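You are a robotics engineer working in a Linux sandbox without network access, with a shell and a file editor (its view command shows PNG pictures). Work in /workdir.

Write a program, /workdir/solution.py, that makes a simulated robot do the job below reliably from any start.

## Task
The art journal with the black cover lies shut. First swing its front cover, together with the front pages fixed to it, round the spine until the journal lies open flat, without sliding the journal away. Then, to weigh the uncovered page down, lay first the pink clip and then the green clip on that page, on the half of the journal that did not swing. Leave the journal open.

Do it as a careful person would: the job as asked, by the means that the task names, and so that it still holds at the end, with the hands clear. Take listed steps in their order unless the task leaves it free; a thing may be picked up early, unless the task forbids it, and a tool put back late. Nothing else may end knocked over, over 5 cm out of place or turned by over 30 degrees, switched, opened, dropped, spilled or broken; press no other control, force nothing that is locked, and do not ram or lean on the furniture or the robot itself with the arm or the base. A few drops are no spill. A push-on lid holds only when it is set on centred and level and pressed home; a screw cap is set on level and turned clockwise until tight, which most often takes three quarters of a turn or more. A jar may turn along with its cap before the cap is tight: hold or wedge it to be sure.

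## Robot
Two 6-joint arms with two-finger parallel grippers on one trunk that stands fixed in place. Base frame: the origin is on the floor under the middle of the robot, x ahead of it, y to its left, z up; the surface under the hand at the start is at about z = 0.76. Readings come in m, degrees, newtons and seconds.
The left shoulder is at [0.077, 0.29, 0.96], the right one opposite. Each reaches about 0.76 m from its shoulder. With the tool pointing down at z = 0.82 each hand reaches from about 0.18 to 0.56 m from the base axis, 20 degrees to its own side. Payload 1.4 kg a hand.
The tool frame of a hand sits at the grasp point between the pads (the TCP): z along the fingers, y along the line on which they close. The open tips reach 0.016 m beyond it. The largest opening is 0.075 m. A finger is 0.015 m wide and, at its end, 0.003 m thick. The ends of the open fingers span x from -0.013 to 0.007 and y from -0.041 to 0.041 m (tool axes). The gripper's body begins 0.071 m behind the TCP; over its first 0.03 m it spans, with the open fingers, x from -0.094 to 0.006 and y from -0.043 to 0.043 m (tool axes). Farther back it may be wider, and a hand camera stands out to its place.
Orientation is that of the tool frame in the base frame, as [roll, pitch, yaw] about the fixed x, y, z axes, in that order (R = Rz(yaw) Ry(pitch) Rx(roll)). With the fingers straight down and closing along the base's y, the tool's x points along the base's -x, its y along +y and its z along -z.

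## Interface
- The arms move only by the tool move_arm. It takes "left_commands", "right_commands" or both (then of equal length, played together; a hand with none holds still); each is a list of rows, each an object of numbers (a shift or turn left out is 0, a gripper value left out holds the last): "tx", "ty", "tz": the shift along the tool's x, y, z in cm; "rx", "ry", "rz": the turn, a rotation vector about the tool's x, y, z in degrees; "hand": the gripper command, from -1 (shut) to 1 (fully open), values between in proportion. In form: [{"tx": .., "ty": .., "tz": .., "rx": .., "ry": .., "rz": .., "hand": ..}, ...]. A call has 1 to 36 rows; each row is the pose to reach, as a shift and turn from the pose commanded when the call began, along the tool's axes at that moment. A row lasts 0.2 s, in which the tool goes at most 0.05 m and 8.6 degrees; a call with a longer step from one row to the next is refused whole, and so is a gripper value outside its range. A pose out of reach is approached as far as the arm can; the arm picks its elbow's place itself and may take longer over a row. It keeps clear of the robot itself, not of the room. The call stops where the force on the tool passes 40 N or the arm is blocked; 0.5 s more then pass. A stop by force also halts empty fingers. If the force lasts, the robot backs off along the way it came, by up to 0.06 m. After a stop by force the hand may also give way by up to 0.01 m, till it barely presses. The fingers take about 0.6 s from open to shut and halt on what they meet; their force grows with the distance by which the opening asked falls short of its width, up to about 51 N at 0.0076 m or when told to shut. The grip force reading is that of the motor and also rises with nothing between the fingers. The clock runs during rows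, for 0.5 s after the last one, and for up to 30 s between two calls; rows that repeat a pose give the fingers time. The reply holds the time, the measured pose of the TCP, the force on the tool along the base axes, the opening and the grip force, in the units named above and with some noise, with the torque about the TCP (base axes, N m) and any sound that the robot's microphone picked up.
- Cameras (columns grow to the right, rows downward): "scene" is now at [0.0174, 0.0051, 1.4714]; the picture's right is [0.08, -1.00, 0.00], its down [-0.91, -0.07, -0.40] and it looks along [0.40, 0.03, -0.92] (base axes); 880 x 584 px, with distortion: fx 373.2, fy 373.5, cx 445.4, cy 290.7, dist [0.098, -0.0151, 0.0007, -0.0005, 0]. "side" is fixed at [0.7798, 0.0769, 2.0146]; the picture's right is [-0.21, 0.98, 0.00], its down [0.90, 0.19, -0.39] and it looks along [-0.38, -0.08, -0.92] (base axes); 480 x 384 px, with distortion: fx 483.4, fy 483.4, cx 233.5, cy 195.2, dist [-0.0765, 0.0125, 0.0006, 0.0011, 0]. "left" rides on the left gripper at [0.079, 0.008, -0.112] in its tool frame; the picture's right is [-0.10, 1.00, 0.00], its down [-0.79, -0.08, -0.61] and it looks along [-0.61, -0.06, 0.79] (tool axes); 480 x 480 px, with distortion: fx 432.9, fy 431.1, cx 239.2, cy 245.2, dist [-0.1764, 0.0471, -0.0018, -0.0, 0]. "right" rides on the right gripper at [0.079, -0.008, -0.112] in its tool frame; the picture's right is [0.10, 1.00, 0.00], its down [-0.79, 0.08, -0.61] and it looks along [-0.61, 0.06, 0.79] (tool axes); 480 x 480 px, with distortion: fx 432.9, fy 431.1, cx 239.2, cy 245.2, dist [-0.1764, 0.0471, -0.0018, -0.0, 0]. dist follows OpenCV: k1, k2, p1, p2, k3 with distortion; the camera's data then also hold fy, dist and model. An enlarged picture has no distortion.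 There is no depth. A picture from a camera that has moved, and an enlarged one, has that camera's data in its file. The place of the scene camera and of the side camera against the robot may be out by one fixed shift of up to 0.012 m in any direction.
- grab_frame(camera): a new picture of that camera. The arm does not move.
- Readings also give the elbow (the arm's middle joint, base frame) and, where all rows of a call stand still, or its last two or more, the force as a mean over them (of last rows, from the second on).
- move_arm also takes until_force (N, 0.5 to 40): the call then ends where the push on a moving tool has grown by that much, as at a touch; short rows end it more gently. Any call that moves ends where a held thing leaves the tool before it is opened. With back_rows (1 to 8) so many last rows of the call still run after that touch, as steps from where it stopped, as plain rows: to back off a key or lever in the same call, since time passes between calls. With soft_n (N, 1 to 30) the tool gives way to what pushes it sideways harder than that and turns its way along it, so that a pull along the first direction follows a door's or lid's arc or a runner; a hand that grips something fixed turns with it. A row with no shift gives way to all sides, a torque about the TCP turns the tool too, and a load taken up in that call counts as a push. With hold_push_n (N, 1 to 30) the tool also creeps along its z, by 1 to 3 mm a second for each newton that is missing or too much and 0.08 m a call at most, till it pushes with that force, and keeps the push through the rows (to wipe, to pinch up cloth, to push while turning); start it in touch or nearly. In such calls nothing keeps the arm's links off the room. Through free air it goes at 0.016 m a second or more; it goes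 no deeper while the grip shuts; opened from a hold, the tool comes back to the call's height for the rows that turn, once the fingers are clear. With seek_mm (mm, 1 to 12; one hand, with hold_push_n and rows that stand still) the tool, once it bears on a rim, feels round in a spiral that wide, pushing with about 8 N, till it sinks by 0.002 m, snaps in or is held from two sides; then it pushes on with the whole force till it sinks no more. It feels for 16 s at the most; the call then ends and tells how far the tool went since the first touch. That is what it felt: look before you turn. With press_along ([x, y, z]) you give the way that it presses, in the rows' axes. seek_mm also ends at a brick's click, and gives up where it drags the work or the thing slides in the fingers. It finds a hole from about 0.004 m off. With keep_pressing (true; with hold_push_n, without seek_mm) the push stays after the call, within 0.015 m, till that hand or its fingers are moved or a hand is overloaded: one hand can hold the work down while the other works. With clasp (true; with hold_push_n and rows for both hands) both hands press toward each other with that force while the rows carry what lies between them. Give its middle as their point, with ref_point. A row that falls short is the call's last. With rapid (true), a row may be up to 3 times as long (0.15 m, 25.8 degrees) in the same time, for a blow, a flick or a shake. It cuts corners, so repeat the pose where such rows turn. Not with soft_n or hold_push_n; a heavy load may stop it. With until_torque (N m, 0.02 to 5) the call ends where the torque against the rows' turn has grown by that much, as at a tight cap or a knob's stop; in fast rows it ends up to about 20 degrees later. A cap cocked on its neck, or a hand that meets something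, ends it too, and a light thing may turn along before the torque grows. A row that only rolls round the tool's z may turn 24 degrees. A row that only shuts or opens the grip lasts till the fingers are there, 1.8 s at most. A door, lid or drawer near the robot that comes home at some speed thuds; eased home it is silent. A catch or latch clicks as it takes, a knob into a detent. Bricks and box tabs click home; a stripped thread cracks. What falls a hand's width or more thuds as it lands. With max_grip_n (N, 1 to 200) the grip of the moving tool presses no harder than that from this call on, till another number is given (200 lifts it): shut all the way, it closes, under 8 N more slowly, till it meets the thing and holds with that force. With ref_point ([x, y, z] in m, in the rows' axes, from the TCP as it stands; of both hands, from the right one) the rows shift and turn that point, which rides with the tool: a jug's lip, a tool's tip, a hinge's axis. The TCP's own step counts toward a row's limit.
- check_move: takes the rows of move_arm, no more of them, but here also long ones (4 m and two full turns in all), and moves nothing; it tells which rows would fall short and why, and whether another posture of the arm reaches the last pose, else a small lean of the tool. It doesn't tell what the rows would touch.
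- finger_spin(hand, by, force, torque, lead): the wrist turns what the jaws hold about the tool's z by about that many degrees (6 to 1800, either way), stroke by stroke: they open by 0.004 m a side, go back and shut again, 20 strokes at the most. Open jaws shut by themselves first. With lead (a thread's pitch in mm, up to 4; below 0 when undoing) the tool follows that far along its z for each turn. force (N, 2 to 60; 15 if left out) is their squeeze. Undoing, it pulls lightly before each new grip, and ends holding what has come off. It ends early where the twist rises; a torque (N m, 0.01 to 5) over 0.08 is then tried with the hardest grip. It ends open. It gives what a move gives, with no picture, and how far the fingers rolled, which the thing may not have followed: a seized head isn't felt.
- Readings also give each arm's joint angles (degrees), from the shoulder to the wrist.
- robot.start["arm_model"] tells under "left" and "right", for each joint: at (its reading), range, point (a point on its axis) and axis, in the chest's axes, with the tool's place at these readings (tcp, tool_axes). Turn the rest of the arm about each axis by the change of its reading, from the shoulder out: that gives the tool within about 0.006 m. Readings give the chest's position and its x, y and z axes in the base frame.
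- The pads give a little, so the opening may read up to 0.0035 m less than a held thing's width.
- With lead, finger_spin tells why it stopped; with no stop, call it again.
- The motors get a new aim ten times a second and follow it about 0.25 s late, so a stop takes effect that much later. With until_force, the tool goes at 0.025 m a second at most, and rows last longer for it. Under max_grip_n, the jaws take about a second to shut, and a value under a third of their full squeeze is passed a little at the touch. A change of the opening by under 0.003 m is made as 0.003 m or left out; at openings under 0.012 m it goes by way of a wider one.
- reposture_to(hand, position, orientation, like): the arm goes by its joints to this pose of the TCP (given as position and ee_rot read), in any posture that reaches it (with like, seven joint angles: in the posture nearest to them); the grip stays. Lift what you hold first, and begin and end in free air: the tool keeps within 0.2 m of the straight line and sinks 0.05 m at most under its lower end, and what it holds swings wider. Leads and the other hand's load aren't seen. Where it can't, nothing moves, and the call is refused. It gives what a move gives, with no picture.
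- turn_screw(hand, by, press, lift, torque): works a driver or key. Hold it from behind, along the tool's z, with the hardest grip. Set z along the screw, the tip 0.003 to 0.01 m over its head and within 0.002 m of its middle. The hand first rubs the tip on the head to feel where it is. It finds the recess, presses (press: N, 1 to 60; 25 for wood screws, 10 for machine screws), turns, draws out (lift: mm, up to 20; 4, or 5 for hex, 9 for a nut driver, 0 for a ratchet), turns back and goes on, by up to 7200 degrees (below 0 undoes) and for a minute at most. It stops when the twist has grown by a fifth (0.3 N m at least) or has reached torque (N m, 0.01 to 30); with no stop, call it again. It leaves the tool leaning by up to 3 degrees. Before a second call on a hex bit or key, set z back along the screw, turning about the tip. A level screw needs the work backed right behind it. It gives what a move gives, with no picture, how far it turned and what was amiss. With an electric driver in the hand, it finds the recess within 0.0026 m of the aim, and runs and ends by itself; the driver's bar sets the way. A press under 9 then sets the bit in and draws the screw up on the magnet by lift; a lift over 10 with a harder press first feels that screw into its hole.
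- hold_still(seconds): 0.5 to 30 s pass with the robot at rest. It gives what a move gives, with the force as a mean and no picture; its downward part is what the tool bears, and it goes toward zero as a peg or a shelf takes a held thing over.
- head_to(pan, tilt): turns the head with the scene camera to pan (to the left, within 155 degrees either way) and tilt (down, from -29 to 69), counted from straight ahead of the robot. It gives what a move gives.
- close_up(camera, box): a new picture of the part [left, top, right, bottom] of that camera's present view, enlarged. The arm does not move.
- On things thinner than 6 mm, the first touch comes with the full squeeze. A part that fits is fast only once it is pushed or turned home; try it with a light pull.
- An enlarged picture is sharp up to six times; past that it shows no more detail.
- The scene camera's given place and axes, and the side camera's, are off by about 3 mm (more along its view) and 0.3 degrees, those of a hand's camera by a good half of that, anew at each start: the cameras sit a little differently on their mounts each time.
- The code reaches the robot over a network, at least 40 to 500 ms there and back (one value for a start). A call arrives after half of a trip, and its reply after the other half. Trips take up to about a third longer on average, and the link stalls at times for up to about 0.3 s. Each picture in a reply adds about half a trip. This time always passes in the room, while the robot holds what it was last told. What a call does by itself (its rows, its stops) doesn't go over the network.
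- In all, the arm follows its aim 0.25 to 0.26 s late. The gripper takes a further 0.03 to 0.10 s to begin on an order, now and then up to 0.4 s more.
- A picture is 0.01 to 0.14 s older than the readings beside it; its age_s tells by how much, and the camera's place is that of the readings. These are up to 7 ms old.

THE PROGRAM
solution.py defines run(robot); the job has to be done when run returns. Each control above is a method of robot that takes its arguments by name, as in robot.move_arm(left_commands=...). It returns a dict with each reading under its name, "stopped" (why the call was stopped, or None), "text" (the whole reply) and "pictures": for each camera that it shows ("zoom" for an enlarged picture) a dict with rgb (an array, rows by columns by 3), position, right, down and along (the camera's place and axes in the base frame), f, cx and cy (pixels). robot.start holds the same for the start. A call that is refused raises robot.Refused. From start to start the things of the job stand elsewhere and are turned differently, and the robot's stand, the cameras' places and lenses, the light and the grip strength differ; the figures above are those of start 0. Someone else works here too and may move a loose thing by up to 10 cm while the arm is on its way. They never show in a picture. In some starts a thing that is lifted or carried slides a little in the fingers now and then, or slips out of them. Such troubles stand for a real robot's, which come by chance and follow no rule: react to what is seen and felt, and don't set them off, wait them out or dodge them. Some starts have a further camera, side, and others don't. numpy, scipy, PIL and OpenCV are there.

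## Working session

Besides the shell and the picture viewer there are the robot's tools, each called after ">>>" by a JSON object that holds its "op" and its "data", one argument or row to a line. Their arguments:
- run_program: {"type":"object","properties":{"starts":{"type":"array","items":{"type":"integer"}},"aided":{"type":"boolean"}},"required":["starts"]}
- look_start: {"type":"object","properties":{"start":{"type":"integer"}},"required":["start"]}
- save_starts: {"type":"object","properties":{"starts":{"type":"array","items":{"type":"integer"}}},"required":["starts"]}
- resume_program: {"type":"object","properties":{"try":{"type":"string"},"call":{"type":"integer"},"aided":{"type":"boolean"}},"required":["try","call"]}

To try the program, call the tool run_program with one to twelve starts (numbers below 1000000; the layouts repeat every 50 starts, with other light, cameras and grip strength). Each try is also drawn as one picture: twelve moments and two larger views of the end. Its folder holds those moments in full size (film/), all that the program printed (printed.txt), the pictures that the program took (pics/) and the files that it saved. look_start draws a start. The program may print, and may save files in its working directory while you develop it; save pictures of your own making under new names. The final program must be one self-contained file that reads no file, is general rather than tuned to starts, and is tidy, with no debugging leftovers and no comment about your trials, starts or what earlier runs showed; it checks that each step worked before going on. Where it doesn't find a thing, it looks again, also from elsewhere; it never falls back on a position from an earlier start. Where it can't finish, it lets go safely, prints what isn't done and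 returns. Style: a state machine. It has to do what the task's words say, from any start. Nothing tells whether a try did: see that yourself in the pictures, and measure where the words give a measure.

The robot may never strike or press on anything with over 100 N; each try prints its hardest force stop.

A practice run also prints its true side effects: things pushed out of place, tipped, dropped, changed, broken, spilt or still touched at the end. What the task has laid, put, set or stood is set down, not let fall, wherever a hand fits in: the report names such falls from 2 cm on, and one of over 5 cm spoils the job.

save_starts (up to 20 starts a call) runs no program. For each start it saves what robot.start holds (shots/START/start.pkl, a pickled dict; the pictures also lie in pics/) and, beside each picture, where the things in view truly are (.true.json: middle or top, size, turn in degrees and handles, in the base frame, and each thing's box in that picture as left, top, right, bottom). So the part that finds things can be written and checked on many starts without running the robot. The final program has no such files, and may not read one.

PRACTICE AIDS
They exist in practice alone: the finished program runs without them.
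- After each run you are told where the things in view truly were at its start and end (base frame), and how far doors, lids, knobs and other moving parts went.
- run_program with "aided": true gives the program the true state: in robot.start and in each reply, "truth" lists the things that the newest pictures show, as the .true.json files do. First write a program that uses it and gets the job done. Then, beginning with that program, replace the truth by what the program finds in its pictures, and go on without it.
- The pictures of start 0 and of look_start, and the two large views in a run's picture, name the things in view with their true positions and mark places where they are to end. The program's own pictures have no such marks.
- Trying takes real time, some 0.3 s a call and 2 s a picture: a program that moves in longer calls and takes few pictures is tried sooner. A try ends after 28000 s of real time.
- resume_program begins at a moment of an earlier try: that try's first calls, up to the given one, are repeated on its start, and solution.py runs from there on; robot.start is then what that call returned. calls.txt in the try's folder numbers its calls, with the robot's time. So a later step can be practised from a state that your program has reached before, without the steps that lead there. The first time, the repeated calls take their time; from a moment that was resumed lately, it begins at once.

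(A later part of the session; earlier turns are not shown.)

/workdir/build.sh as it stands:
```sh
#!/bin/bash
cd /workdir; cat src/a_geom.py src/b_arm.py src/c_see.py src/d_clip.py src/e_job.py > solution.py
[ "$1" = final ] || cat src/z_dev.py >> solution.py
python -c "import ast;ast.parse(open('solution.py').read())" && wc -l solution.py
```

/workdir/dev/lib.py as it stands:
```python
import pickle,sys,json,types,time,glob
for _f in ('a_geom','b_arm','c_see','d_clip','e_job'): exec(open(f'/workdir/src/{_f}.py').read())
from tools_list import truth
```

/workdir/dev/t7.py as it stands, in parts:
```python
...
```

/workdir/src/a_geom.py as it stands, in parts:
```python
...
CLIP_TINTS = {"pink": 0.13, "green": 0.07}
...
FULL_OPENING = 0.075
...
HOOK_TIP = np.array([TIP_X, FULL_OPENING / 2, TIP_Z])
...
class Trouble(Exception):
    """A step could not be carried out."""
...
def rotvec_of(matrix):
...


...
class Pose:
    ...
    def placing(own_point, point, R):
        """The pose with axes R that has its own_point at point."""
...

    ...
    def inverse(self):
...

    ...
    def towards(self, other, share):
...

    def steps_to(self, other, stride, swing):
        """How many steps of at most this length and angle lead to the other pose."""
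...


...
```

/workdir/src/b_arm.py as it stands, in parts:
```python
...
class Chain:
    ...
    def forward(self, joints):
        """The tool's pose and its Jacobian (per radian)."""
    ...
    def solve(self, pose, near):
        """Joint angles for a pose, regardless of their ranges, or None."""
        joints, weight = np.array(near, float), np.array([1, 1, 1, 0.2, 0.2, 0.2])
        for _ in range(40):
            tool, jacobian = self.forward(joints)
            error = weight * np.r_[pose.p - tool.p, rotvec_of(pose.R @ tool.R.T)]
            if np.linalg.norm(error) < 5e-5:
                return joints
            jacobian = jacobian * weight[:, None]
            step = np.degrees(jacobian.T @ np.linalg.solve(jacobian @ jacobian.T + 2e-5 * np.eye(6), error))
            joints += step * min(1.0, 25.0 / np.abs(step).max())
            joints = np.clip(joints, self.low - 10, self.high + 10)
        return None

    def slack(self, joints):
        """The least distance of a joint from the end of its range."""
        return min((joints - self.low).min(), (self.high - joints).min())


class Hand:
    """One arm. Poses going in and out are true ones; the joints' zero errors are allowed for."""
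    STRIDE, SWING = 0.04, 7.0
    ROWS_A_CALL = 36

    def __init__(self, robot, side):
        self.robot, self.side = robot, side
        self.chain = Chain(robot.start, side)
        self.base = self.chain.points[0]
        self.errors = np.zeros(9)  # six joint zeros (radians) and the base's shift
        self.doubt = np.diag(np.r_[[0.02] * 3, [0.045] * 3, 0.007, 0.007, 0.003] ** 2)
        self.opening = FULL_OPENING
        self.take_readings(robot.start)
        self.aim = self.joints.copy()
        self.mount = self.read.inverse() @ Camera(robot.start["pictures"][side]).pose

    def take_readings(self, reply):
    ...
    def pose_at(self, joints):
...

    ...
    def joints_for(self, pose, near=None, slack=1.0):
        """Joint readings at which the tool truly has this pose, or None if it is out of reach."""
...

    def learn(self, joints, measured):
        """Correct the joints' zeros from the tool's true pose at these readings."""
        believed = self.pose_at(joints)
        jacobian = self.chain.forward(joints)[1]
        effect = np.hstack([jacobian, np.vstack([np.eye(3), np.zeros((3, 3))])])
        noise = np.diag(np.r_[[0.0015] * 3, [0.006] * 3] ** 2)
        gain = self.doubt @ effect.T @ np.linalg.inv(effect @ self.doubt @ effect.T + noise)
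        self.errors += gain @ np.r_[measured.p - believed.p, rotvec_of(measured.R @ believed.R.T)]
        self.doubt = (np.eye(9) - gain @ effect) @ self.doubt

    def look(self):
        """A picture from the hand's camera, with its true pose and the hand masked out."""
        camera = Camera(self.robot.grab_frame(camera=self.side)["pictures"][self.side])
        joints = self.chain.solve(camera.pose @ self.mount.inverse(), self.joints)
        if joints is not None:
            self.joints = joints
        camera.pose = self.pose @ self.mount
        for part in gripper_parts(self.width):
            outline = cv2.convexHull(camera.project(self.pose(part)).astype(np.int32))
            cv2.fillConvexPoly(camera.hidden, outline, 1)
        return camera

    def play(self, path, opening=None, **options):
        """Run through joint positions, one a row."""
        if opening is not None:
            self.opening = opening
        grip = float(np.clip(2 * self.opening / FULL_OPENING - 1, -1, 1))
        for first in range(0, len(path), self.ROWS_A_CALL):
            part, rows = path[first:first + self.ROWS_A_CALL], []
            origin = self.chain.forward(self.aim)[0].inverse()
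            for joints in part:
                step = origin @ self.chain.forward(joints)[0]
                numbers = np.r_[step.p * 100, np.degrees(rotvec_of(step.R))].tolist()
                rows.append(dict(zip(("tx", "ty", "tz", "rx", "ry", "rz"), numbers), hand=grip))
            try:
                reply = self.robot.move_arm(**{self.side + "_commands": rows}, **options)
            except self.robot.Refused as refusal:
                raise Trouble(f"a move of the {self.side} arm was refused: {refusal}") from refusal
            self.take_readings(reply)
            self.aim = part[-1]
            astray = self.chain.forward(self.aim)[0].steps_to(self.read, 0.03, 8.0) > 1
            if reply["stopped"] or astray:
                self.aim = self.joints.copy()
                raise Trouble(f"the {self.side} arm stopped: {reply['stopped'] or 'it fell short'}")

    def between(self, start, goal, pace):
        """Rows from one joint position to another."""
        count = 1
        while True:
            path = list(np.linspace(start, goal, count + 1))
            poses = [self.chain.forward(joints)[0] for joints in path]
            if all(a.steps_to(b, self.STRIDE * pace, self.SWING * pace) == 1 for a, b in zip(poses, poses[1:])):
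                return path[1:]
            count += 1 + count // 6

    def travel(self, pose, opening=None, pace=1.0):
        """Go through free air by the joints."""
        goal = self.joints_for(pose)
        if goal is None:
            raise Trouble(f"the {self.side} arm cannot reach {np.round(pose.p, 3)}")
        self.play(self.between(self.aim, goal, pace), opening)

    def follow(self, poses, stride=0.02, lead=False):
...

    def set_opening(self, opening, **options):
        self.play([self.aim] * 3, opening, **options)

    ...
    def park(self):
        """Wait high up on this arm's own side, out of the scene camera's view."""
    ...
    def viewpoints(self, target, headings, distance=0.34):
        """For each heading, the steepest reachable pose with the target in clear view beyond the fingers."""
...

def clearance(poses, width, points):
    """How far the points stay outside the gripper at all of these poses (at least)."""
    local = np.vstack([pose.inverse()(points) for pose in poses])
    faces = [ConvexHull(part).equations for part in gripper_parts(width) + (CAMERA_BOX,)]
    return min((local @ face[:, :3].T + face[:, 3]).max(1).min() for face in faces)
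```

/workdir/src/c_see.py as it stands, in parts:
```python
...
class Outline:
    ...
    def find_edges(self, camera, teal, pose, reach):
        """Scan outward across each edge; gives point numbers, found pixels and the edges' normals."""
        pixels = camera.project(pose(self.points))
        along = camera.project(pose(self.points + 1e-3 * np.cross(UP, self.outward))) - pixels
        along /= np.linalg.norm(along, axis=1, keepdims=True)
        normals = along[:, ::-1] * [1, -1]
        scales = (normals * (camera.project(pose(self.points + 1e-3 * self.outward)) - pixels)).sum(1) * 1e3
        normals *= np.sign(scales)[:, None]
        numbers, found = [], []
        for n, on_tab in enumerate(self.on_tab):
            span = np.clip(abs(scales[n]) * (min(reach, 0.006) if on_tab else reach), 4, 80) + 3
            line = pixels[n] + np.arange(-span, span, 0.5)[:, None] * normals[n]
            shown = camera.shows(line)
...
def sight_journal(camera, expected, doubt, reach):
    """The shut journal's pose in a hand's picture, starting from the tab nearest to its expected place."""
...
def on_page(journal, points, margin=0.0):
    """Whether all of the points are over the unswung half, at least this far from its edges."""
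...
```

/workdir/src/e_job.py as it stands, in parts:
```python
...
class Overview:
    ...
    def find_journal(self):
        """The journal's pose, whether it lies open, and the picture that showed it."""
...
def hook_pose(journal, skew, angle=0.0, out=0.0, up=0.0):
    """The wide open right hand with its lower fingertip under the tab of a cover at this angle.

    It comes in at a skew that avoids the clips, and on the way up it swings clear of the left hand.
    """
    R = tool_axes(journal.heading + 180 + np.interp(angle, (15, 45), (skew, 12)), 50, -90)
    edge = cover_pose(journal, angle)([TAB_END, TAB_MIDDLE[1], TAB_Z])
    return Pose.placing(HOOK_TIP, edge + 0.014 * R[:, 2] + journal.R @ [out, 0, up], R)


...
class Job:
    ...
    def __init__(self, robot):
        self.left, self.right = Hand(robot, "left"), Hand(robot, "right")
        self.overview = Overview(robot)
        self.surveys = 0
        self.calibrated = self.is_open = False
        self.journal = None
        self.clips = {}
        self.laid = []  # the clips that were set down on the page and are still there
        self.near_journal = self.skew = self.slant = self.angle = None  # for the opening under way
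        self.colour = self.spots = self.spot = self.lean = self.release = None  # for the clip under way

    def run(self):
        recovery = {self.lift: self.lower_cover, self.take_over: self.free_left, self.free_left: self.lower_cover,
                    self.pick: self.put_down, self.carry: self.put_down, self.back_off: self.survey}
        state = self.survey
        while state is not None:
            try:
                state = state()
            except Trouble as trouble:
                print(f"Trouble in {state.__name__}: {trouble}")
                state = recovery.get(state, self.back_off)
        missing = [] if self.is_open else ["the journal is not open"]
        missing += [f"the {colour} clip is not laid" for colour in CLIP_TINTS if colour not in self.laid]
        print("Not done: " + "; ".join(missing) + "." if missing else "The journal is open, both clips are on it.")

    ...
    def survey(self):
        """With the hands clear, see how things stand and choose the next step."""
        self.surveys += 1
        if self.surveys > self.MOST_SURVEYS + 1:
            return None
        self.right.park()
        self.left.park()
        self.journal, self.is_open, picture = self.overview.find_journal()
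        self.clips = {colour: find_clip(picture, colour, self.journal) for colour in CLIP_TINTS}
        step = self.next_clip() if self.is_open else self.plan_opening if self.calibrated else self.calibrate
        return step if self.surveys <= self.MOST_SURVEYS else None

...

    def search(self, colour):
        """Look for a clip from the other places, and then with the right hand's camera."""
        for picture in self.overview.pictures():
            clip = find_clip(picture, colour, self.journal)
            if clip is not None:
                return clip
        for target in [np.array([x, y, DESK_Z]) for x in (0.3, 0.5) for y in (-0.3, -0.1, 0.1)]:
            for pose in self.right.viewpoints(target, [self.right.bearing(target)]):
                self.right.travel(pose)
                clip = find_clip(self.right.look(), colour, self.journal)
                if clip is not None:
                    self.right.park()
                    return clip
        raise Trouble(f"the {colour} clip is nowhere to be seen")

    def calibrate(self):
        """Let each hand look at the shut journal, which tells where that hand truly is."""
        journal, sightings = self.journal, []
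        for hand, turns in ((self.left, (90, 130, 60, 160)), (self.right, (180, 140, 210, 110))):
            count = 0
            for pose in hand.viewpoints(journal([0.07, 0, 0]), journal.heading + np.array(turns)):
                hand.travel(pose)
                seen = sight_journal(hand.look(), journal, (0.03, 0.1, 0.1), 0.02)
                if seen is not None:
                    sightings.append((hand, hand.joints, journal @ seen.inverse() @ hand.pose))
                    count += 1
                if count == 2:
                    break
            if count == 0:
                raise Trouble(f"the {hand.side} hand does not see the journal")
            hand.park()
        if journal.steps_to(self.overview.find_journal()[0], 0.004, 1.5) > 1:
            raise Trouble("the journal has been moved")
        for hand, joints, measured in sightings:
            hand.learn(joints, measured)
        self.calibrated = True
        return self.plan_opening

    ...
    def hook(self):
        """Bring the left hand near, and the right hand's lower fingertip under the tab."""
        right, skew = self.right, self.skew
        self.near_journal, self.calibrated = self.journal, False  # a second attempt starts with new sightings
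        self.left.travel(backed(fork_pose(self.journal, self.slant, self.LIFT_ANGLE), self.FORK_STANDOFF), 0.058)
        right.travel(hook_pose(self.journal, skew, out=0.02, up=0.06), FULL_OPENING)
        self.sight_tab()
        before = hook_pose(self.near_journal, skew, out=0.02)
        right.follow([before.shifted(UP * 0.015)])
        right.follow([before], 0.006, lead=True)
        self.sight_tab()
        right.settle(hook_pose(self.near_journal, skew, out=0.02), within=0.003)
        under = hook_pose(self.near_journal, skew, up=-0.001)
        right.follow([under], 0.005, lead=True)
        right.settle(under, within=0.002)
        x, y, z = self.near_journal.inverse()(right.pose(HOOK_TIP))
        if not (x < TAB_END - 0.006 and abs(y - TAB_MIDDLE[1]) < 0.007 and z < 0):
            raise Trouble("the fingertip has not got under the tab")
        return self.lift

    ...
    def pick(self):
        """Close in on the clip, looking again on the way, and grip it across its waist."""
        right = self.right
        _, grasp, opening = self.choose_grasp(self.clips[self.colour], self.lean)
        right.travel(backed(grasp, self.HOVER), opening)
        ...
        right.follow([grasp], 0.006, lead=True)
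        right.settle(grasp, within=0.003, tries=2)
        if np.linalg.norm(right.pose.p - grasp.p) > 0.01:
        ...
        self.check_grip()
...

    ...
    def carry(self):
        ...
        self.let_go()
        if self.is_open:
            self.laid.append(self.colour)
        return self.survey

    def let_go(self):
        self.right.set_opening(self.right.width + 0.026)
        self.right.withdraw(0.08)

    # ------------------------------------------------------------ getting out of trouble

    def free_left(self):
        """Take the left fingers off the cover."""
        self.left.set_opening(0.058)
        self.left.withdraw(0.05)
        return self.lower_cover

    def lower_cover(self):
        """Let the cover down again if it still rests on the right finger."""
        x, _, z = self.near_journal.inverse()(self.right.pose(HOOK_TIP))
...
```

```bash
cd /workdir; python dev/t7.py 011_start1 435 447; python dev/t7.py 011_start1 288 298; python - <<'EOF'
import pickle
log=pickle.load(open('/workdir/runs/011_start1/log.pkl','rb'))
for n in (443,444,445): print(n,log[n][1].keys(),len(log[n][1].get('right_commands',[])),log[n][2]['text'][:700],'\n')
EOF
```

```text
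435 -0.0 aim [171.3  -4.4   7.3] 171.5 read [168.6  -2.5  15.8] 169.3 joints [ 28.1  40.7 106.9 -16.6  74.8 -98.3] lag [-0.1  0.8  0.5 -0.7 -0.5 -0.3] F [0.5, 0.2, 4.5]
436 -0.0 aim [174.5  -6.4 -16. ] 175.2 read [173.1  -6.2  -9.6] 173.4 joints [ 28.1  43.9 107.8 -19.8  74.2 -98.5] lag [-0.2  0.8  0.2 -0.8 -0.5 -0.3] F [0.8, 0.4, 2.1]
438 -0.0 aim [172.9  -2.  -11.9] 173.3 read [173.3  -4.8  -9.6] 173.6 joints [ 28.   43.9 107.8 -19.7  74.2 -98.6] lag [-0.2  0.5 -0.2 -0.5  0.1 -0.2] F [-2.2, -0.5, -0.1]
439 -0.0 aim [172.6   0.8  -8.3] 172.8 read [172.9  -2.4  -8.5] 173.1 joints [ 27.9  43.9 107.7 -19.9  74.5 -98.6] lag [-0.3  0.1 -0.1 -0.3  0.1  0.1] F [0.6, 0.5, -0.3]
440 -0.0 aim [172.6   1.4  -5.7] 172.7 read [173.8  -2.1  -8.7] 174.0 joints [ 27.8  43.9 107.8 -19.9  74.5 -98.5] lag [-0.3 -0.2 -0.2 -0.1  0.1  0.1] F [-0.3, 0.3, -1.5]
441 -0.0 aim [158.2   1.8  -3.5] 158.2 read [158.4   4.    4.2] 158.5 joints [ 28.1  45.2 102.3 -17.2  75.2 -97.9] lag [ 0.2  1.1 -0.6  0.1  0.   0.2] F [-4.3, -3.7, 3.2]
442 -0.0 aim [161.7  -3.8 -10.2] 162.0 read [158.8   2.1   3.8] 158.8 joints [ 28.4  45.7 101.6 -17.1  75.4 -97.7] lag [ 0.4  1.5 -0.2  0.1 -0.2  0.1] F [-8.1, -4.5, 5.5]
443 -0.0 aim [166.2  -7.8 -17.1] 167.1 read [158.3   1.6   3.7] 158.3 joints [ 28.6  45.9 101.6 -17.8  75.7 -97.8] lag [ 0.5  1.7  0.1  1.  -0.7  0.1] F [0.0, -2.2, 4.3]
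444 -0.0 aim [171.  -11.2 -23.5] 172.6 read [158.5   1.3   3.2] 158.5 joints [ 28.6  45.9 101.6 -17.7  75.7 -97.8] lag [ 0.5  2.   0.5  1.6 -1.1  0.1] F [-2.9, -3.0, 5.8]
445 -0.0 aim [208.   -8.5  10. ] 208.2 read [206.2 -10.2   6.7] 206.3 joints [ 27.7  38.1 111.9 -16.   73.7 -98.3] lag [-0.4 -0.7  0.3  0.5 -0.4 -0.6] F [3.9, 2.3, -3.4]
446 -0.0 aim [590.7  62.2 216. ] 629.0 read [590.2  60.9 212.8] 627.4 joints [-27.1   1.4  97.7  76.6  88.9   2.2] lag [-0.1 -0.6 -0.2 -0.   0.3  0.5] F [-0.3, 0.8, -4.0]
288 -0.0 aim [171.8 -10.7   6.8] 171.9 read [169.3 -11.3  13.8] 169.9 joints [ 29.   38.2 112.4 -20.   76.9 -96.2] lag [-0.3  0.8  0.3 -0.6 -0.5 -0.6] F [0.3, 0.5, 2.2]
289 -0.0 aim [174.6 -10.2 -15. ] 175.2 read [171.9 -10.9  -9.3] 172.2 joints [ 28.8  41.7 112.8 -23.   76.4 -97. ] lag [-0.4  0.6  0.4 -0.7 -0.7 -0.4] F [0.4, 1.6, 3.8]
291 -0.0 aim [174.2  -6.6 -11.7] 174.6 read [174.1  -7.7 -10.1] 174.4 joints [ 28.3  41.6 112.9 -22.8  76.1 -97.1] lag [-0.2  0.3 -0.1 -0.3 -0.3 -0.1] F [-1.0, 0.4, -2.4]
292 -0.0 aim [173.8  -6.1  -8.2] 174.0 read [174.6  -7.8 -10.3] 174.9 joints [ 28.3  41.6 112.9 -22.7  76.1 -97.1] lag [-0.2 -0.2  0.1 -0.4 -0.2  0.2] F [1.3, 1.2, -3.0]
293 -0.0 aim [173.1  -5.5  -4.4] 173.2 read [173.8  -7.5  -9. ] 174.0 joints [ 28.3  41.5 112.9 -23.   76.1 -96.9] lag [-0.2 -0.6  0.2 -0.3 -0.1  0.2] F [1.0, 1.0, -4.2]
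294 -0.0 aim [157.3  -5.3  -2.2] 157.3 read [158.   -3.6   4. ] 158.1 joints [ 28.7  42.3 108.  -20.2  76.8 -96.3] lag [ 0.1  1.  -0.4 -0.3 -0.1  0.1] F [-4.7, -3.7, 2.1]
295 -0.0 aim [159.3  -7.5  -7.8] 159.5 read [157.9  -3.3   3.7] 157.9 joints [ 29.   42.9 107.6 -20.9  77.3 -96.1] lag [ 0.2  1.4 -0.5  0.4 -0.6 -0. ] F [-7.4, -4.1, 5.7]
296 -0.0 aim [163.8  -9.5 -14.1] 164.4 read [157.7  -1.9   3.5] 157.7 joints [ 29.   43.3 107.  -20.8  77.2 -96.4] lag [ 0.3  1.6 -0.1  0.9 -0.9  0.1] F [-4.1, -4.1, 5.8]
297 -0.0 aim [168.8 -12.9 -21.4] 170.2 read [157.8  -2.2   3.1] 157.8 joints [ 29.   43.3 107.  -20.9  77.2 -96.3] lag [ 0.3  2.   0.3  1.4 -1.2  0.1] F [-1.9, -3.7, 6.4]
298 -0.0 aim [196.9  -2.5  34.2] 199.8 read [197.1  -5.3  29.8] 199.3 joints [ 27.8  33.3 117.1 -20.   76.2 -97.1] lag [-0.4 -0.6  0.2 -0.3 -0.2 -0.2] F [3.2, 2.8, -0.9]
443 dict_keys(['right_commands']) 1 time: 848.1
left_position: [0.5035, 0.1253, 0.859]
left_ee_rot: [117.7, 46.4, 84.0]
left_wrist_force: [1.1, -0.5, 1.1]
left_moment: [0.02, 0.04, 0.01]
left_width: 0.0581
left_gripper_force: 0.0
left_joint angles: [24.0, 28.0, 0.0, 138.8, -58.1, 87.3, -41.1]
left_elbow: [0.1919, 0.241, 1.193]
right_position: [0.5741, -0.0209, 0.8166]
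right_ee_rot: [-128.3, 3.0, -45.4]
right_wrist_force: [0.0, -2.2, 4.3]
right_moment: [-0.13, 0.14, 0.05]
right_width: 0.0749
right_gripper_force: 0.1
right_joint angles: [28.6, 46.0, 0.0, 101.5, -17.7, 75.7, -97.8]
right_elbow: [0.244, -0.1991, 1.1441]
right joints allow a turn about the tool's z of: [220.0, -20.0]
chest position: [0.0001, 0.0001, 0.96]
chest axe 

444 dict_keys(['right_commands']) 1 time: 849.2
left_position: [0.5035, 0.1253, 0.859]
left_ee_rot: [117.8, 46.4, 84.0]
left_wrist_force: [0.9, -0.2, 2.4]
left_moment: [-0.01, 0.02, 0.01]
left_width: 0.0581
left_gripper_force: 0.0
left_joint angles: [24.0, 28.0, 0.0, 138.8, -58.1, 87.3, -41.1]
left_elbow: [0.1919, 0.241, 1.193]
right_position: [0.5738, -0.0208, 0.8161]
right_ee_rot: [-128.4, 3.0, -45.4]
right_wrist_force: [-2.9, -3.0, 5.8]
right_moment: [-0.1, 0.14, 0.03]
right_width: 0.0749
right_gripper_force: 0.1
right_joint angles: [28.7, 46.0, 0.0, 101.5, -17.7, 75.7, -97.8]
right_elbow: [0.2441, -0.199, 1.143]
right joints allow a turn about the tool's z of: [220.0, -20.0]
chest position: [-0.0, 0.0001, 0.96]
chest axes: 

445 dict_keys(['right_commands']) 5 time: 851.1
left_position: [0.5034, 0.1253, 0.8589]
left_ee_rot: [117.8, 46.4, 84.0]
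left_wrist_force: [0.5, 0.0, 1.7]
left_moment: [-0.03, 0.04, 0.0]
left_width: 0.0581
left_gripper_force: 0.0
left_joint angles: [24.0, 28.1, 0.0, 138.8, -58.1, 87.3, -41.1]
left_elbow: [0.1919, 0.241, 1.193]
right_position: [0.5346, -0.0455, 0.8189]
right_ee_rot: [-132.1, 5.1, -44.8]
right_wrist_force: [3.9, 2.3, -3.4]
right_moment: [0.03, -0.05, -0.03]
right_width: 0.0749
right_gripper_force: 0.1
right_joint angles: [27.7, 38.1, 0.0, 111.9, -16.0, 73.8, -98.3]
right_elbow: [0.222, -0.215, 1.168]
right joints allow a turn about the tool's z of: [220.0, -10.0]
chest position: [0.0001, 0.0001, 0.96]
chest axes 
```

```bash
cd /workdir; cp -r src src_v1; python - <<'EOF'
import re
p='src/b_arm.py'; s=open(p).read()
s=s.replace('''    STRIDE, SWING = 0.04, 7.0
    ROWS_A_CALL = 36
''','''    ROWS_A_CALL = 36
    FRICTION = np.array([0.15, 0.55, 0.35, 0.3, 0.3, 0.25])  # how far each joint trails its command
''')
s=s.replace('''        self.errors = np.zeros(9)  # six joint zeros (radians) and the base's shift
        self.doubt = np.diag(np.r_[[0.02] * 3, [0.045] * 3, 0.007, 0.007, 0.003] ** 2)
''','''        self.errors = np.zeros(9)  # six joint zeros (radians) and the base's shift
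''')
s=s.replace('''        self.aim = self.joints.copy()
        self.mount''','''        self.aim = self.command = self.joints  # where the joints are to go, and what they were told
        self.mount''')
a=s.index('    def learn('); b=s.index('    def look(')
s=s[:a]+'''    def learn(self, sightings):
        """Work out the errors from pairs of joint readings and the tool's true pose (a Kalman filter)."""
        self.errors = np.zeros(9)
        doubt = np.diag(np.r_[[0.02] * 3, [0.045] * 3, 0.007, 0.007, 0.003] ** 2)
        noise = np.diag(np.r_[[0.0015] * 3, [0.006] * 3] ** 2)
        for joints, measured in sightings:
            believed = self.pose_at(joints)
            effect = np.hstack([self.chain.forward(joints)[1], np.eye(6, 3)])
            gain = doubt @ effect.T @ np.linalg.inv(effect @ doubt @ effect.T + noise)
            self.errors += gain @ np.r_[measured.p - believed.p, rotvec_of(measured.R @ believed.R.T)]
            doubt = (np.eye(9) - gain @ effect) @ doubt

'''+s[b:]
a=s.index('    def play('); b=s.index('    def set_opening(')
s=s[:a]+'''    def play(self, path, opening=None, **options):
        """Run through joint positions, leading each joint by its friction."""
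        if opening is not None:
            self.opening = opening
        commands = [self.command]
        for joints in path:
            drag = np.clip(commands[-1] - self.aim + 10 * (joints - self.aim), -self.FRICTION, self.FRICTION)
            commands += self.chain.between(commands[-1], joints + drag, 0.048, 8.4)
            self.aim = joints
        for first in range(1, len(commands), self.ROWS_A_CALL):
            self.send(commands[first:first + self.ROWS_A_CALL], **options)

    def send(self, commands, **options):
        """One call of the robot, with a row for each joint position."""
        origin, rows = self.chain.forward(self.command)[0].inverse(), []
        grip = float(np.clip(2 * self.opening / FULL_OPENING - 1, -1, 1))
        for joints in commands:
            step = origin @ self.chain.forward(joints)[0]
            numbers = np.r_[step.p * 100, np.degrees(rotvec_of(step.R))].tolist()
            rows.append(dict(zip(("tx", "ty", "tz", "rx", "ry", "rz"), numbers), hand=grip))
        try:
            reply = self.robot.move_arm(**{self.side + "_commands": rows}, **options)
        except self.robot.Refused as refusal:
            self.aim = self.command
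            raise Trouble(f"a move of the {self.side} arm was refused: {refusal}") from refusal
        self.take_readings(reply)
        self.command = commands[-1]
        if reply["stopped"] or self.chain.forward(self.command)[0].steps_to(self.read, 0.04, 9.0) > 1:
            self.aim = self.command = self.joints
            raise Trouble(f"the {self.side} arm stopped: {reply['stopped'] or 'it fell short'}")

    def travel(self, pose, opening=None):
        """Go through free air by the joints."""
        goal = self.joints_for(pose)
        if goal is None:
            raise Trouble(f"the {self.side} arm cannot reach {np.round(pose.p, 3)}")
        self.play(self.chain.between(self.aim, goal, 0.04, 7.0), opening)

    def follow(self, poses, stride=0.02, lead=False):
        """Go in straight lines through the poses; with lead, aim ahead by as much as the arm now trails."""
        ahead = np.clip(self.aim - self.joints, -2.0, 2.0) if lead else 0.0
        path, joints = [], self.aim - ahead
        last = self.pose_at(joints)
        for pose in poses:
            count = last.steps_to(pose, stride, 5.6)
            for step in range(1, count + 1):
                joints = self.joints_for(last.towards(pose, step / count), joints, slack=-1.0)
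                if joints is None:
                    raise Trouble(f"the {self.side} arm cannot reach {np.round(pose.p, 3)}")
                path.append(joints + ahead)
            last = pose
        self.play(path)

    def settle(self, pose, within):
        """Make up for what is left of the joints' lag by aiming beyond the pose."""
        goal = self.joints_for(pose, self.joints, slack=-1.0)
        for _ in range(2):
            if goal is not None and np.linalg.norm(self.pose.p - pose.p) > within:
                self.play([self.aim + np.clip(0.8 * (goal - self.joints), -0.8, 0.8)])

'''+s[b:]
s=s.replace('''    def slack(self, joints):''','''    def between(self, start, goal, stride, swing):
        """Even steps from one joint position to another, with a limit to the tool's shift and turn in each."""
        count = 1
        while True:
            path = list(np.linspace(start, goal, count + 1))
            poses = [self.forward(joints)[0] for joints in path]
            if all(a.steps_to(b, stride, swing) == 1 for a, b in zip(poses, poses[1:])):
                return path[1:]
            count += 1 + count // 6

    def slack(self, joints):''')
s=s.replace("body\n\n\n\ndef clearance","body\n\n\ndef clearance")
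open(p,'w').write(s)

p='src/c_see.py'; s=open(p).read()
s=s.replace("along /= np.linalg.norm(along, axis=1, keepdims=True)","along /= np.linalg.norm(along, axis=1, keepdims=True) + 1e-9")
s=s.replace("    return None\n\n\n\ndef tab_angle","    return None\n\n\ndef tab_angle")
open(p,'w').write(s)

p='src/e_job.py'; s=open(p).read()
s=s.replace('''    It comes in at a skew that avoids the clips, and on the way up it swings clear of the left hand.
''','''    It comes in at a skew that avoids the clips; on the way up it goes deeper and swings clear of the left hand.
''')
s=s.replace('''    return Pose.placing(HOOK_TIP, edge + 0.014 * R[:, 2] + journal.R @ [out, 0, up], R)''','''    depth = np.interp(angle, (0, 6), (0.015, 0.02))
    return Pose.placing(HOOK_TIP, edge + depth * R[:, 2] + journal.R @ [out, 0, up], R)''')
s=s.replace('''        self.laid = []  # the clips that were set down on the page and are still there
''','''        self.laid = 0  # how many of the clips were set down on the page and are still there
''')
s=s.replace('''        missing += [f"the {colour} clip is not laid" for colour in CLIP_TINTS if colour not in self.laid]''','''        missing += [f"the {colour} clip is not laid" for colour in list(CLIP_TINTS)[self.laid:]]''')
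a=s.index('        step = self.next_clip() if'); b=s.index('    def search(')
s=s[:a]+'''        if self.is_open:
            step = self.next_clip()
        else:
            self.laid = 0
            step = self.plan_opening if self.calibrated else self.calibrate
        return step if self.surveys <= self.MOST_SURVEYS else None

    def next_clip(self):
        """Turn to the first clip that has not been laid, or is no longer on the page."""
        for count, colour in enumerate(CLIP_TINTS):
            self.clips[colour] = self.clips[colour] or self.search(colour)
            if count == self.laid or not on_page(self.journal, self.clips[colour].points):
                self.laid, self.colour = count, colour
                self.spots = [self.journal([x, y, 0]) for x in (0.082, 0.07) for y in (0.04, -0.04, 0.065, -0.065)]
                return self.plan_move
        return None

'''+s[b:]
a=s.index('        journal, sightings = self.journal, []'); b=s.index('        self.calibrated = True')
s=s[:a]+'''        journal, sightings = self.journal, {self.left: [], self.right: []}
        for hand, turns in ((self.left, (90, 130, 60, 160)), (self.right, (180, 140, 210, 110))):
            for pose in hand.viewpoints(journal([0.07, 0, 0]), journal.heading + np.array(turns)):
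                hand.travel(pose)
                seen = sight_journal(hand.look(), journal, (0.03, 0.1, 0.1), 0.02)
                if seen is not None:
                    sightings[hand].append((hand.joints, journal @ seen.inverse() @ hand.pose))
                if len(sightings[hand]) == 2:
                    break
            if not sightings[hand]:
                raise Trouble(f"the {hand.side} hand does not see the journal")
            hand.park()
        if journal.steps_to(self.overview.find_journal()[0], 0.004, 1.5) > 1:
            raise Trouble("the journal has been moved")
        for hand, pairs in sightings.items():
            hand.learn(pairs)
'''+s[b:]
s=s.replace("right.settle(hook_pose(self.near_journal, skew, out=0.02), within=0.003)","right.settle(hook_pose(self.near_journal, skew, out=0.02), 0.003)")
s=s.replace("right.settle(under, within=0.002)","right.settle(under, 0.0025)")
s=s.replace("right.settle(grasp, within=0.003, tries=2)","right.settle(grasp, 0.003)")
s=s.replace("            self.laid.append(self.colour)","            self.laid += 1")
open(p,'w').write(s)
EOF
./build.sh; cat dev/t2.py
```

```text
1168 solution.py
exec(open('dev/lib.py').read())
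for i in range(30):
    s=pickle.load(open(f'shots/{i}/start.pkl','rb')); T=truth(i); J=Pose(T['journal front pages']['pivot'],turn_about(UP,T['art journal']['yaw']))
    j=Job(types.SimpleNamespace(start=s)); j.journal=J
    j.clips={n:Clip(Pose(np.r_[T[n+' clip']['centre'][:2],DESK_Z],turn_about(UP,T[n+' clip']['yaw']))) for n in CLIP_TINTS}
    t0=time.time(); o=f'{i} '
    try: r=j.plan_opening(); o+=f'{r.__name__} {j.skew} {j.slant} {j.colour}'
    except Trouble as t: o+=str(t)
    o+=' views %d %d'%tuple(len(list(h.viewpoints(J([0.07,0,0]),J.heading+np.array(t)))) for h,t in ((j.left,(90,130,60,160)),(j.right,(180,140,210,110))))
    j.is_open=True
    for n in CLIP_TINTS:
        j.colour=n; j.spots=[J([x, y, 0]) for x in (0.082, 0.07) for y in (0.04, -0.04, 0.065, -0.065)]
        try:
            j.plan_move(); _,g,op=j.choose_grasp(j.clips[n],j.lean)
            room=clearance([g],op,np.vstack([journal_points(J,True)]+[c.points for c in j.other_clips()]))
            o+=f' | {n} lean {j.lean} op {op} room {room*1000:.0f} spot {(J.inverse()(j.spot)[:2]*1000).round()}'
            j.clips[n]=Clip(Pose(j.spot,np.eye(3)))
        except Trouble as t: o+=str(t)
    print(o,round(time.time()-t0,1))
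```

>>> {"op": "run_program", "data": {
  "starts": [1,13,22],
  "aided": true
}}

```text
start 1: the program ran to its end; ended at 156 s after 80 calls; force stops 0; side effects: none; picture: runs/012_start1/film.png
truly, at the start (base frame, m): journal front pages middle [0.602, 0.009, 0.777], turned to -0.0 degrees (shut 0.0, open 183.0); pink clip middle [0.532, -0.152, 0.768], turned -160.0 degrees; art journal middle [0.604, 0.006, 0.767], turned -135.0 degrees; green clip middle [0.438, -0.199, 0.768], turned -26.0 degrees; green clip jaw middle [0.441, -0.201, 0.778], turned to -0.0 degrees (shut 0.0, open 34.0); pink clip jaw middle [0.53, -0.153, 0.778], turned to -0.0 degrees (shut 0.0, open 34.0); pen cap middle [0.507, -0.315, 0.769], turned -175.0 degrees; written journal page middle [0.603, 0.01, 0.773], turned to -0.0 degrees (shut 0.0, open 181.0); ballpoint pen middle [0.575, -0.308, 0.768], turned -175.0 degrees; blank journal page middle [0.603, 0.01, 0.773], turned to -0.0 degrees (shut 0.0, open 181.0); kraft art board middle [0.337, -0.486, 0.761], turned -42.0 degrees
truly, at the end (base frame, m): journal front pages middle [0.699, 0.106, 0.767], turned to 182.1 degrees (shut 0.0, open 183.0); pink clip middle [0.624, -0.027, 0.782], turned -155.0 degrees; art journal middle [0.605, 0.008, 0.767], turned -135.0 degrees; green clip middle [0.57, 0.029, 0.781], turned 34.0 degrees; kraft art board middle [0.337, -0.486, 0.761], turned -42.0 degrees; wooden stamp middle [0.237, -0.619, 0.773], turned -138.0 degrees; pen cap middle [0.507, -0.315, 0.769], turned -175.0 degrees; paint towel middle [0.545, -0.445, 0.774], its own corners [[0.576, -0.337, 0.766], [0.565, -0.339, 0.772], [0.555, -0.332, 0.776], [0.58, -0.342, 0.783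]], 27% lying open; wooden stamp middle [0.29, -0.672, 0.773], turned -131.0 degrees; ballpoint pen middle [0.575, -0.308, 0.768], turned -175.0 degrees; wooden stamp middle [0.223, -0.704, 0.773], turned -129.0 degrees; heat tool middle [0.477, -0.689, 0.784], turned 163.0 degrees; wooden stamp middle [0.276, -0.757, 0.773], turned -143.0 degrees
truly, parts that move: journal front pages turns from 0 (shut) to 183 (open) degrees: -0 at the start, -0 to 182.1 on the way, 182.1 at the end; green clip jaw turns from 0 (shut) to 34 (open) degrees: -0 at the start, -0 to -0 on the way, -0 at the end; pink clip jaw turns from 0 (shut) to 34 (open) degrees: -0 at the start, -0 to -0 on the way, -0 at the end; written journal page turns from 0 (shut) to 181 (open) degrees: -0 at the start, -0 to -0 on the way, -0 at the end; blank journal page turns from 0 (shut) to 181 (open) degrees: -0 at the start, -0 to -0 on the way, -0 at the end; stamp case lid turns from 0 (shut) to 175 (open) degrees: -0 at the start, -0 to -0 on the way, -0 at the end
[0 t0] survey
  # 1 journal (-0.0, [0.65, 0.057, 0.774])
  # 4 pink ([0.532, -0.152, 0.768], -160.0, 0)
  # 4 green ([0.438, -0.199, 0.768], -26.0, 0)
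[6 t7] calibrate
  cal [-0.2 -0.2 -0.3 -0.5  1.5 -3.1] [-0.5 -6.6  0. ]
  cal [ 0.4  0.3 -0.1 -0.1  0.4 -4.7] [ 9.6  1.6 -0.1]
[18 t32] plan_opening
  skew 0 25
[18 t32] hook
  tip [144.7 -12.4  -7.2] tabshift [5.  4.5 1.6] None
[26 t51] lift
  # 28 journal (7.0, [0.651, 0.057, 0.774])
  # 29 journal (19.9, [0.652, 0.058, 0.774])
  # 30 journal (20.0, [0.652, 0.058, 0.774])
  # 31 journal (29.0, [0.652, 0.058, 0.774])
  # 32 journal (37.4, [0.652, 0.058, 0.774])
  # 33 journal (47.1, [0.652, 0.058, 0.774])
  tip [ 91.  -15.5 106.1] tabshift [5.  4.5 1.6] 48
[34 t62] take_over
  # 36 journal (47.2, [0.652, 0.058, 0.774])
  # 38 journal (41.7, [0.652, 0.058, 0.774])
[39 t70] lay_open
  # 40 journal (41.6, [0.652, 0.058, 0.774])
  # 41 journal (167.0, [0.651, 0.058, 0.774])
  # 42 journal (173.1, [0.652, 0.058, 0.774])
  # 43 journal (182.1, [0.651, 0.058, 0.774])
[44 t90] survey
[46 t94] plan_move
  move pink 36 [82. 40.  0.]
[46 t94] pick
  width 0.0155 tip in clip [-3.8 -0.1  4.9] side False err [9.  0.8]
  # 54 pink ([0.532, -0.15, 0.768], -160.0, 1)
[54 t106] carry
  release: width 0.0155 tip z 6.8
  # 59 pink ([0.624, -0.027, 0.782], -154.0, 1)
[61 t119] survey
  # 63 pink ([0.624, -0.027, 0.782], -155.0, 1)
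[63 t124] plan_move
  move green 30 [ 82. -40.   0.]
[63 t124] pick
  width 0.0168 tip in clip [2.2 1.1 2.8] side False err [ 8.2 -2. ]
  # 71 green ([0.439, -0.197, 0.768], -25.0, 0)
[71 t137] carry
  release: width 0.0168 tip z 4.4
  # 76 green ([0.569, 0.03, 0.781], 33.0, 1)
[78 t151] survey
  # 80 green ([0.57, 0.029, 0.781], 34.0, 1)
The journal is open, both clips are on it.

start 13: the program ran to its end; ended at 127 s after 79 calls; force stops 0; side effects: none; picture: runs/012_start13/film.png
truly, at the start (base frame, m): journal front pages middle [0.496, -0.027, 0.777], turned to -0.0 degrees (shut 0.0, open 183.0); pink clip middle [0.306, -0.195, 0.768], turned 58.0 degrees; art journal middle [0.498, -0.029, 0.767], turned -135.0 degrees; green clip middle [0.385, -0.139, 0.768], turned -177.0 degrees; pink clip jaw middle [0.307, -0.193, 0.778], turned to -0.0 degrees (shut 0.0, open 34.0); green clip jaw middle [0.382, -0.139, 0.778], turned to -0.0 degrees (shut 0.0, open 34.0); written journal page middle [0.497, -0.026, 0.773], turned to -0.0 degrees (shut 0.0, open 181.0); blank journal page middle [0.497, -0.026, 0.773], turned to -0.0 degrees (shut 0.0, open 181.0); pen cap middle [0.401, -0.35, 0.769], turned -175.0 degrees; ballpoint pen middle [0.469, -0.343, 0.768], turned -175.0 degrees; paint towel middle [0.439, -0.48, 0.774], its own corners [[0.47, -0.372, 0.766], [0.459, -0.375, 0.772], [0.449, -0.367, 0.776], [0.474, -0.377, 0.783]], 27% lying open
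truly, at the end (base frame, m): journal front pages middle [0.596, 0.072, 0.768], turned to 182.1 degrees (shut 0.0, open 183.0); pink clip middle [0.522, -0.06, 0.782], turned 27.0 degrees; art journal middle [0.501, -0.026, 0.767], turned -135.0 degrees; green clip middle [0.462, -0.006, 0.781], turned -144.0 degrees; pen cap middle [0.401, -0.35, 0.769], turned -175.0 degrees; kraft art board middle [0.231, -0.521, 0.761], turned -42.0 degrees; paint towel middle [0.439, -0.48, 0.774], its own corners [[0.47, -0.372, 0.766], [0.459, -0.375, 0.772], [0.449, -0.367, 0.776], [0.474, -0.377, 0.783]], 27% lying open; ballpoint pen middle [0.469, -0.343, 0.768], turned -175.0 degrees; wooden stamp middle [0.131, -0.654, 0.773], turned -138.0 degrees; wooden stamp middle [0.184, -0.707, 0.773], turned -131.0 degrees; heat tool switch middle [0.396, -0.732, 0.812], slid to 0.0 (shut 0.0, open 0.012); heat tool middle [0.371, -0.725, 0.784], turned 163.0 degrees; cling stamp middle [0.624, -0.489, 0.769], turned -135.0 degrees; wooden stamp middle [0.117, -0.739, 0.773], turned -129.0 degrees; stamp case lid middle [0.643, -0.573, 0.784], turned to -0.0 degrees (shut 0.0, open 175.0)
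truly, parts that move: journal front pages turns from 0 (shut) to 183 (open) degrees: -0 at the start, -0 to 182.1 on the way, 182.1 at the end; pink clip jaw turns from 0 (shut) to 34 (open) degrees: -0 at the start, -0 to 0.4 on the way, -0 at the end; green clip jaw turns from 0 (shut) to 34 (open) degrees: -0 at the start, -0 to 0.3 on the way, -0 at the end; written journal page turns from 0 (shut) to 181 (open) degrees: -0 at the start, -0 to -0 on the way, -0 at the end; blank journal page turns from 0 (shut) to 181 (open) degrees: -0 at the start, -0 to -0 on the way, -0 at the end; stamp case lid turns from 0 (shut) to 175 (open) degrees: -0 at the start, -0 to -0 on the way, -0 at the end; heat tool switch slides from 0 (shut) to 12 (open) mm: 0 at the start, 0 to 0 on the way, 0 at the end
[0 t0] survey
  # 1 journal (-0.0, [0.544, 0.021, 0.774])
  # 4 pink ([0.306, -0.195, 0.768], 58.0, 0)
  # 4 green ([0.385, -0.139, 0.768], -177.0, 0)
[6 t6] calibrate
  cal [-0.  -0.4 -0.2 -4.   0.1  0.7] [-13.2  -4.5  -0.4]
  cal [-1.1  0.4 -0.1  2.3 -1.1 -2.8] [15.2  1.2  0.9]
[18 t26] plan_opening
  skew -15 25
[18 t26] hook
  # 25 journal (-0.0, [0.545, 0.022, 0.774])
  tip [145.7  -7.7  -7.9] tabshift [ 0.  -0.4  3. ] None
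[25 t40] lift
  # 26 journal (2.6, [0.545, 0.022, 0.774])
  # 27 journal (11.0, [0.546, 0.023, 0.774])
  # 28 journal (20.8, [0.547, 0.023, 0.774])
  # 30 journal (28.0, [0.548, 0.024, 0.774])
  # 31 journal (37.7, [0.548, 0.024, 0.774])
  # 32 journal (46.7, [0.548, 0.024, 0.774])
  tip [ 91.8 -15.1 105.4] tabshift [ 0.  -0.4  3. ] 48
[33 t49] take_over
  # 36 journal (46.8, [0.548, 0.024, 0.774])
  # 37 journal (40.7, [0.547, 0.024, 0.774])
[38 t55] lay_open
  # 40 journal (166.1, [0.547, 0.024, 0.774])
  # 41 journal (171.5, [0.548, 0.024, 0.774])
  # 42 journal (182.1, [0.547, 0.025, 0.774])
[43 t73] survey
[45 t76] plan_move
  move pink 15 [82. 40.  0.]
[45 t76] pick
  width 0.0171 tip in clip [-4.9  0.8  2.1] side False err [ 6.4 -1. ]
  # 53 pink ([0.305, -0.195, 0.768], 59.0, 0)
[53 t87] carry
  release: width 0.0171 tip z 1.9
  # 58 pink ([0.522, -0.06, 0.782], 27.0, 0)
  # 59 journal (182.1, [0.548, 0.024, 0.774])
[60 t99] survey
  # 62 pink ([0.522, -0.06, 0.782], 27.0, 1)
[62 t102] plan_move
  move green 15 [ 82. -40.   0.]
[62 t102] pick
  width 0.0171 tip in clip [2.6 2.  2.6] side False err [ 6.7 -0.1]
  # 70 green ([0.386, -0.143, 0.768], -177.0, 0)
[70 t113] carry
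  release: width 0.0171 tip z 3.1
  # 75 green ([0.461, -0.006, 0.781], -144.0, 1)
[77 t124] survey
  # 79 green ([0.462, -0.006, 0.781], -144.0, 1)
The journal is open, both clips are on it.

start 22: the program ran to its end; ended at 188 s after 118 calls; force stops 0; side effects: none; picture: runs/012_start22/film.png
truly, at the start (base frame, m): journal front pages middle [0.532, 0.009, 0.777], turned to -0.0 degrees (shut 0.0, open 183.0); pink clip middle [0.458, -0.088, 0.768], turned 174.0 degrees; art journal middle [0.533, 0.007, 0.767], turned -135.0 degrees; green clip middle [0.403, -0.037, 0.768], turned 62.0 degrees; green clip jaw middle [0.405, -0.034, 0.778], turned to -0.0 degrees (shut 0.0, open 34.0); pink clip jaw middle [0.454, -0.088, 0.778], turned to -0.0 degrees (shut 0.0, open 34.0); pen cap middle [0.436, -0.315, 0.769], turned -175.0 degrees; written journal page middle [0.533, 0.01, 0.773], turned to -0.0 degrees (shut 0.0, open 181.0); blank journal page middle [0.533, 0.01, 0.773], turned to -0.0 degrees (shut 0.0, open 181.0); ballpoint pen middle [0.504, -0.308, 0.768], turned -175.0 degrees; paint towel middle [0.474, -0.445, 0.774], its own corners [[0.505, -0.337, 0.766], [0.495, -0.339, 0.772], [0.484, -0.331, 0.776], [0.509, -0.342, 0.783]], 27% lying open; kraft art board middle [0.267, -0.486, 0.761], turned -42.0 degrees
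truly, at the end (base frame, m): journal front pages middle [0.629, 0.106, 0.767], turned to 182.1 degrees (shut 0.0, open 183.0); pink clip middle [0.556, -0.025, 0.782], turned -152.0 degrees; art journal middle [0.534, 0.008, 0.767], turned -135.0 degrees; green clip middle [0.497, 0.03, 0.781], turned 37.0 degrees; kraft art board middle [0.267, -0.486, 0.761], turned -42.0 degrees; pen cap middle [0.436, -0.315, 0.769], turned -175.0 degrees; paint towel middle [0.474, -0.445, 0.774], its own corners [[0.505, -0.337, 0.766], [0.495, -0.339, 0.772], [0.484, -0.331, 0.776], [0.509, -0.342, 0.783]], 27% lying open; ballpoint pen middle [0.504, -0.308, 0.768], turned -175.0 degrees; wooden stamp middle [0.166, -0.619, 0.773], turned -138.0 degrees; wooden stamp middle [0.219, -0.672, 0.773], turned -131.0 degrees; heat tool middle [0.406, -0.689, 0.784], turned 163.0 degrees; wooden stamp middle [0.152, -0.704, 0.773], turned -129.0 degrees; wooden stamp middle [0.205, -0.757, 0.773], turned -143.0 degrees; cling stamp middle [0.66, -0.454, 0.769], turned -135.0 degrees
truly, parts that move: journal front pages turns from 0 (shut) to 183 (open) degrees: -0 at the start, -0 to 182.1 on the way, 182.1 at the end; green clip jaw turns from 0 (shut) to 34 (open) degrees: -0 at the start, -0 to -0 on the way, -0 at the end; pink clip jaw turns from 0 (shut) to 34 (open) degrees: -0 at the start, -0 to 0.1 on the way, -0 at the end; written journal page turns from 0 (shut) to 181 (open) degrees: -0 at the start, -0 to -0 on the way, -0 at the end; blank journal page turns from 0 (shut) to 181 (open) degrees: -0 at the start, -0 to -0 on the way, -0 at the end; blue clip jaw turns from 0 (shut) to 34 (open) degrees: -0 at the start, -0 to -0 on the way, -0 at the end
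# 4 pink ([0.458, -0.088, 0.768], 174.0, 0)
  # 4 green ([0.403, -0.037, 0.768], 62.0, 0)
[6 t6] calibrate
  cal [ 0.5  0.1 -0.6 -1.4  2.9 -1.6] [  0.2 -14.9   1.1]
  cal [-0.9 -0.1  0.1 -0.6  0.  -1.4] [ 5.6 -5.3 -0.4]
[18 t26] plan_opening
  skew None None
[18 t26] plan_move
  move pink 15 [300.1  19.9 -10.8]
[18 t26] pick
  width 0.0166 tip in clip [ 1.  -0.2  4.3] side False err [ 12.  -11.4]
  # 26 pink ([0.457, -0.088, 0.768], 174.0, 0)
[26 t38] carry
  release: width 0.0166 tip z -9.8
  # 31 pink ([0.382, -0.167, 0.768], -159.0, 1)
[33 t48] survey
  # 35 pink ([0.382, -0.167, 0.768], -159.0, 0)
[36 t51] plan_opening
  skew None None
[36 t51] plan_move
  move green 15 [360.1 -40.1  -9.4]
[36 t51] pick
  width 0.0173 tip in clip [-2.6  1.4  3.4] side False err [12.5 -8.7]
  # 46 green ([0.401, -0.035, 0.769], 63.0, 1)
[46 t65] carry
  release: width 0.0172 tip z -11.0
  # 51 green ([0.299, -0.168, 0.769], 27.0, 1)
[53 t76] survey
  # 55 green ([0.299, -0.169, 0.768], 27.0, 0)
[56 t79] plan_opening
  skew 0 25
[56 t79] hook
  tip [146.7 -13.   -8.5] tabshift [ 0.5 -0.2  3.5] None
[64 t96] lift
  # 65 journal (1.2, [0.58, 0.057, 0.774])
  # 66 journal (10.1, [0.58, 0.057, 0.774])
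  # 67 journal (20.1, [0.581, 0.058, 0.774])
  # 69 journal (29.4, [0.581, 0.058, 0.774])
  # 70 journal (37.1, [0.581, 0.058, 0.774])
  # 71 journal (47.9, [0.581, 0.058, 0.774])
  tip [ 89.5 -18.7 104.1] tabshift [ 0.5 -0.2  3.5] 49
[72 t105] take_over
  # 73 journal (48.0, [0.581, 0.058, 0.774])
  # 75 journal (48.1, [0.581, 0.058, 0.774])
  # 76 journal (40.7, [0.581, 0.058, 0.774])
[77 t112] lay_open
  # 78 journal (40.6, [0.581, 0.058, 0.774])
  # 79 journal (166.9, [0.58, 0.058, 0.774])
  # 80 journal (171.9, [0.581, 0.058, 0.774])
  # 81 journal (182.1, [0.581, 0.058, 0.774])
[82 t130] survey
[84 t134] plan_move
  move pink 21 [82. 40.  0.]
[84 t134] pick
  width 0.0165 tip in clip [-0.5 -0.1  4.1] side False err [10.5 -9.8]
  # 92 pink ([0.382, -0.166, 0.768], -158.0, 0)
[92 t144] carry
  release: width 0.0165 tip z 6.2
  # 97 pink ([0.556, -0.025, 0.782], -152.0, 1)
[99 t156] survey
[101 t160] plan_move
  move green 18 [ 82. -40.   0.]
[101 t160] pick
  width 0.017 tip in clip [-0.8  0.8  4.3] side False err [ 9.  -8.3]
  # 109 green ([0.298, -0.167, 0.768], 29.0, 0)
[109 t171] carry
  release: width 0.0169 tip z 6.3
  # 114 green ([0.497, 0.03, 0.782], 37.0, 1)
[116 t183] survey
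  # 118 green ([0.497, 0.03, 0.781], 37.0, 1)
The journal is open, both clips are on it.
```

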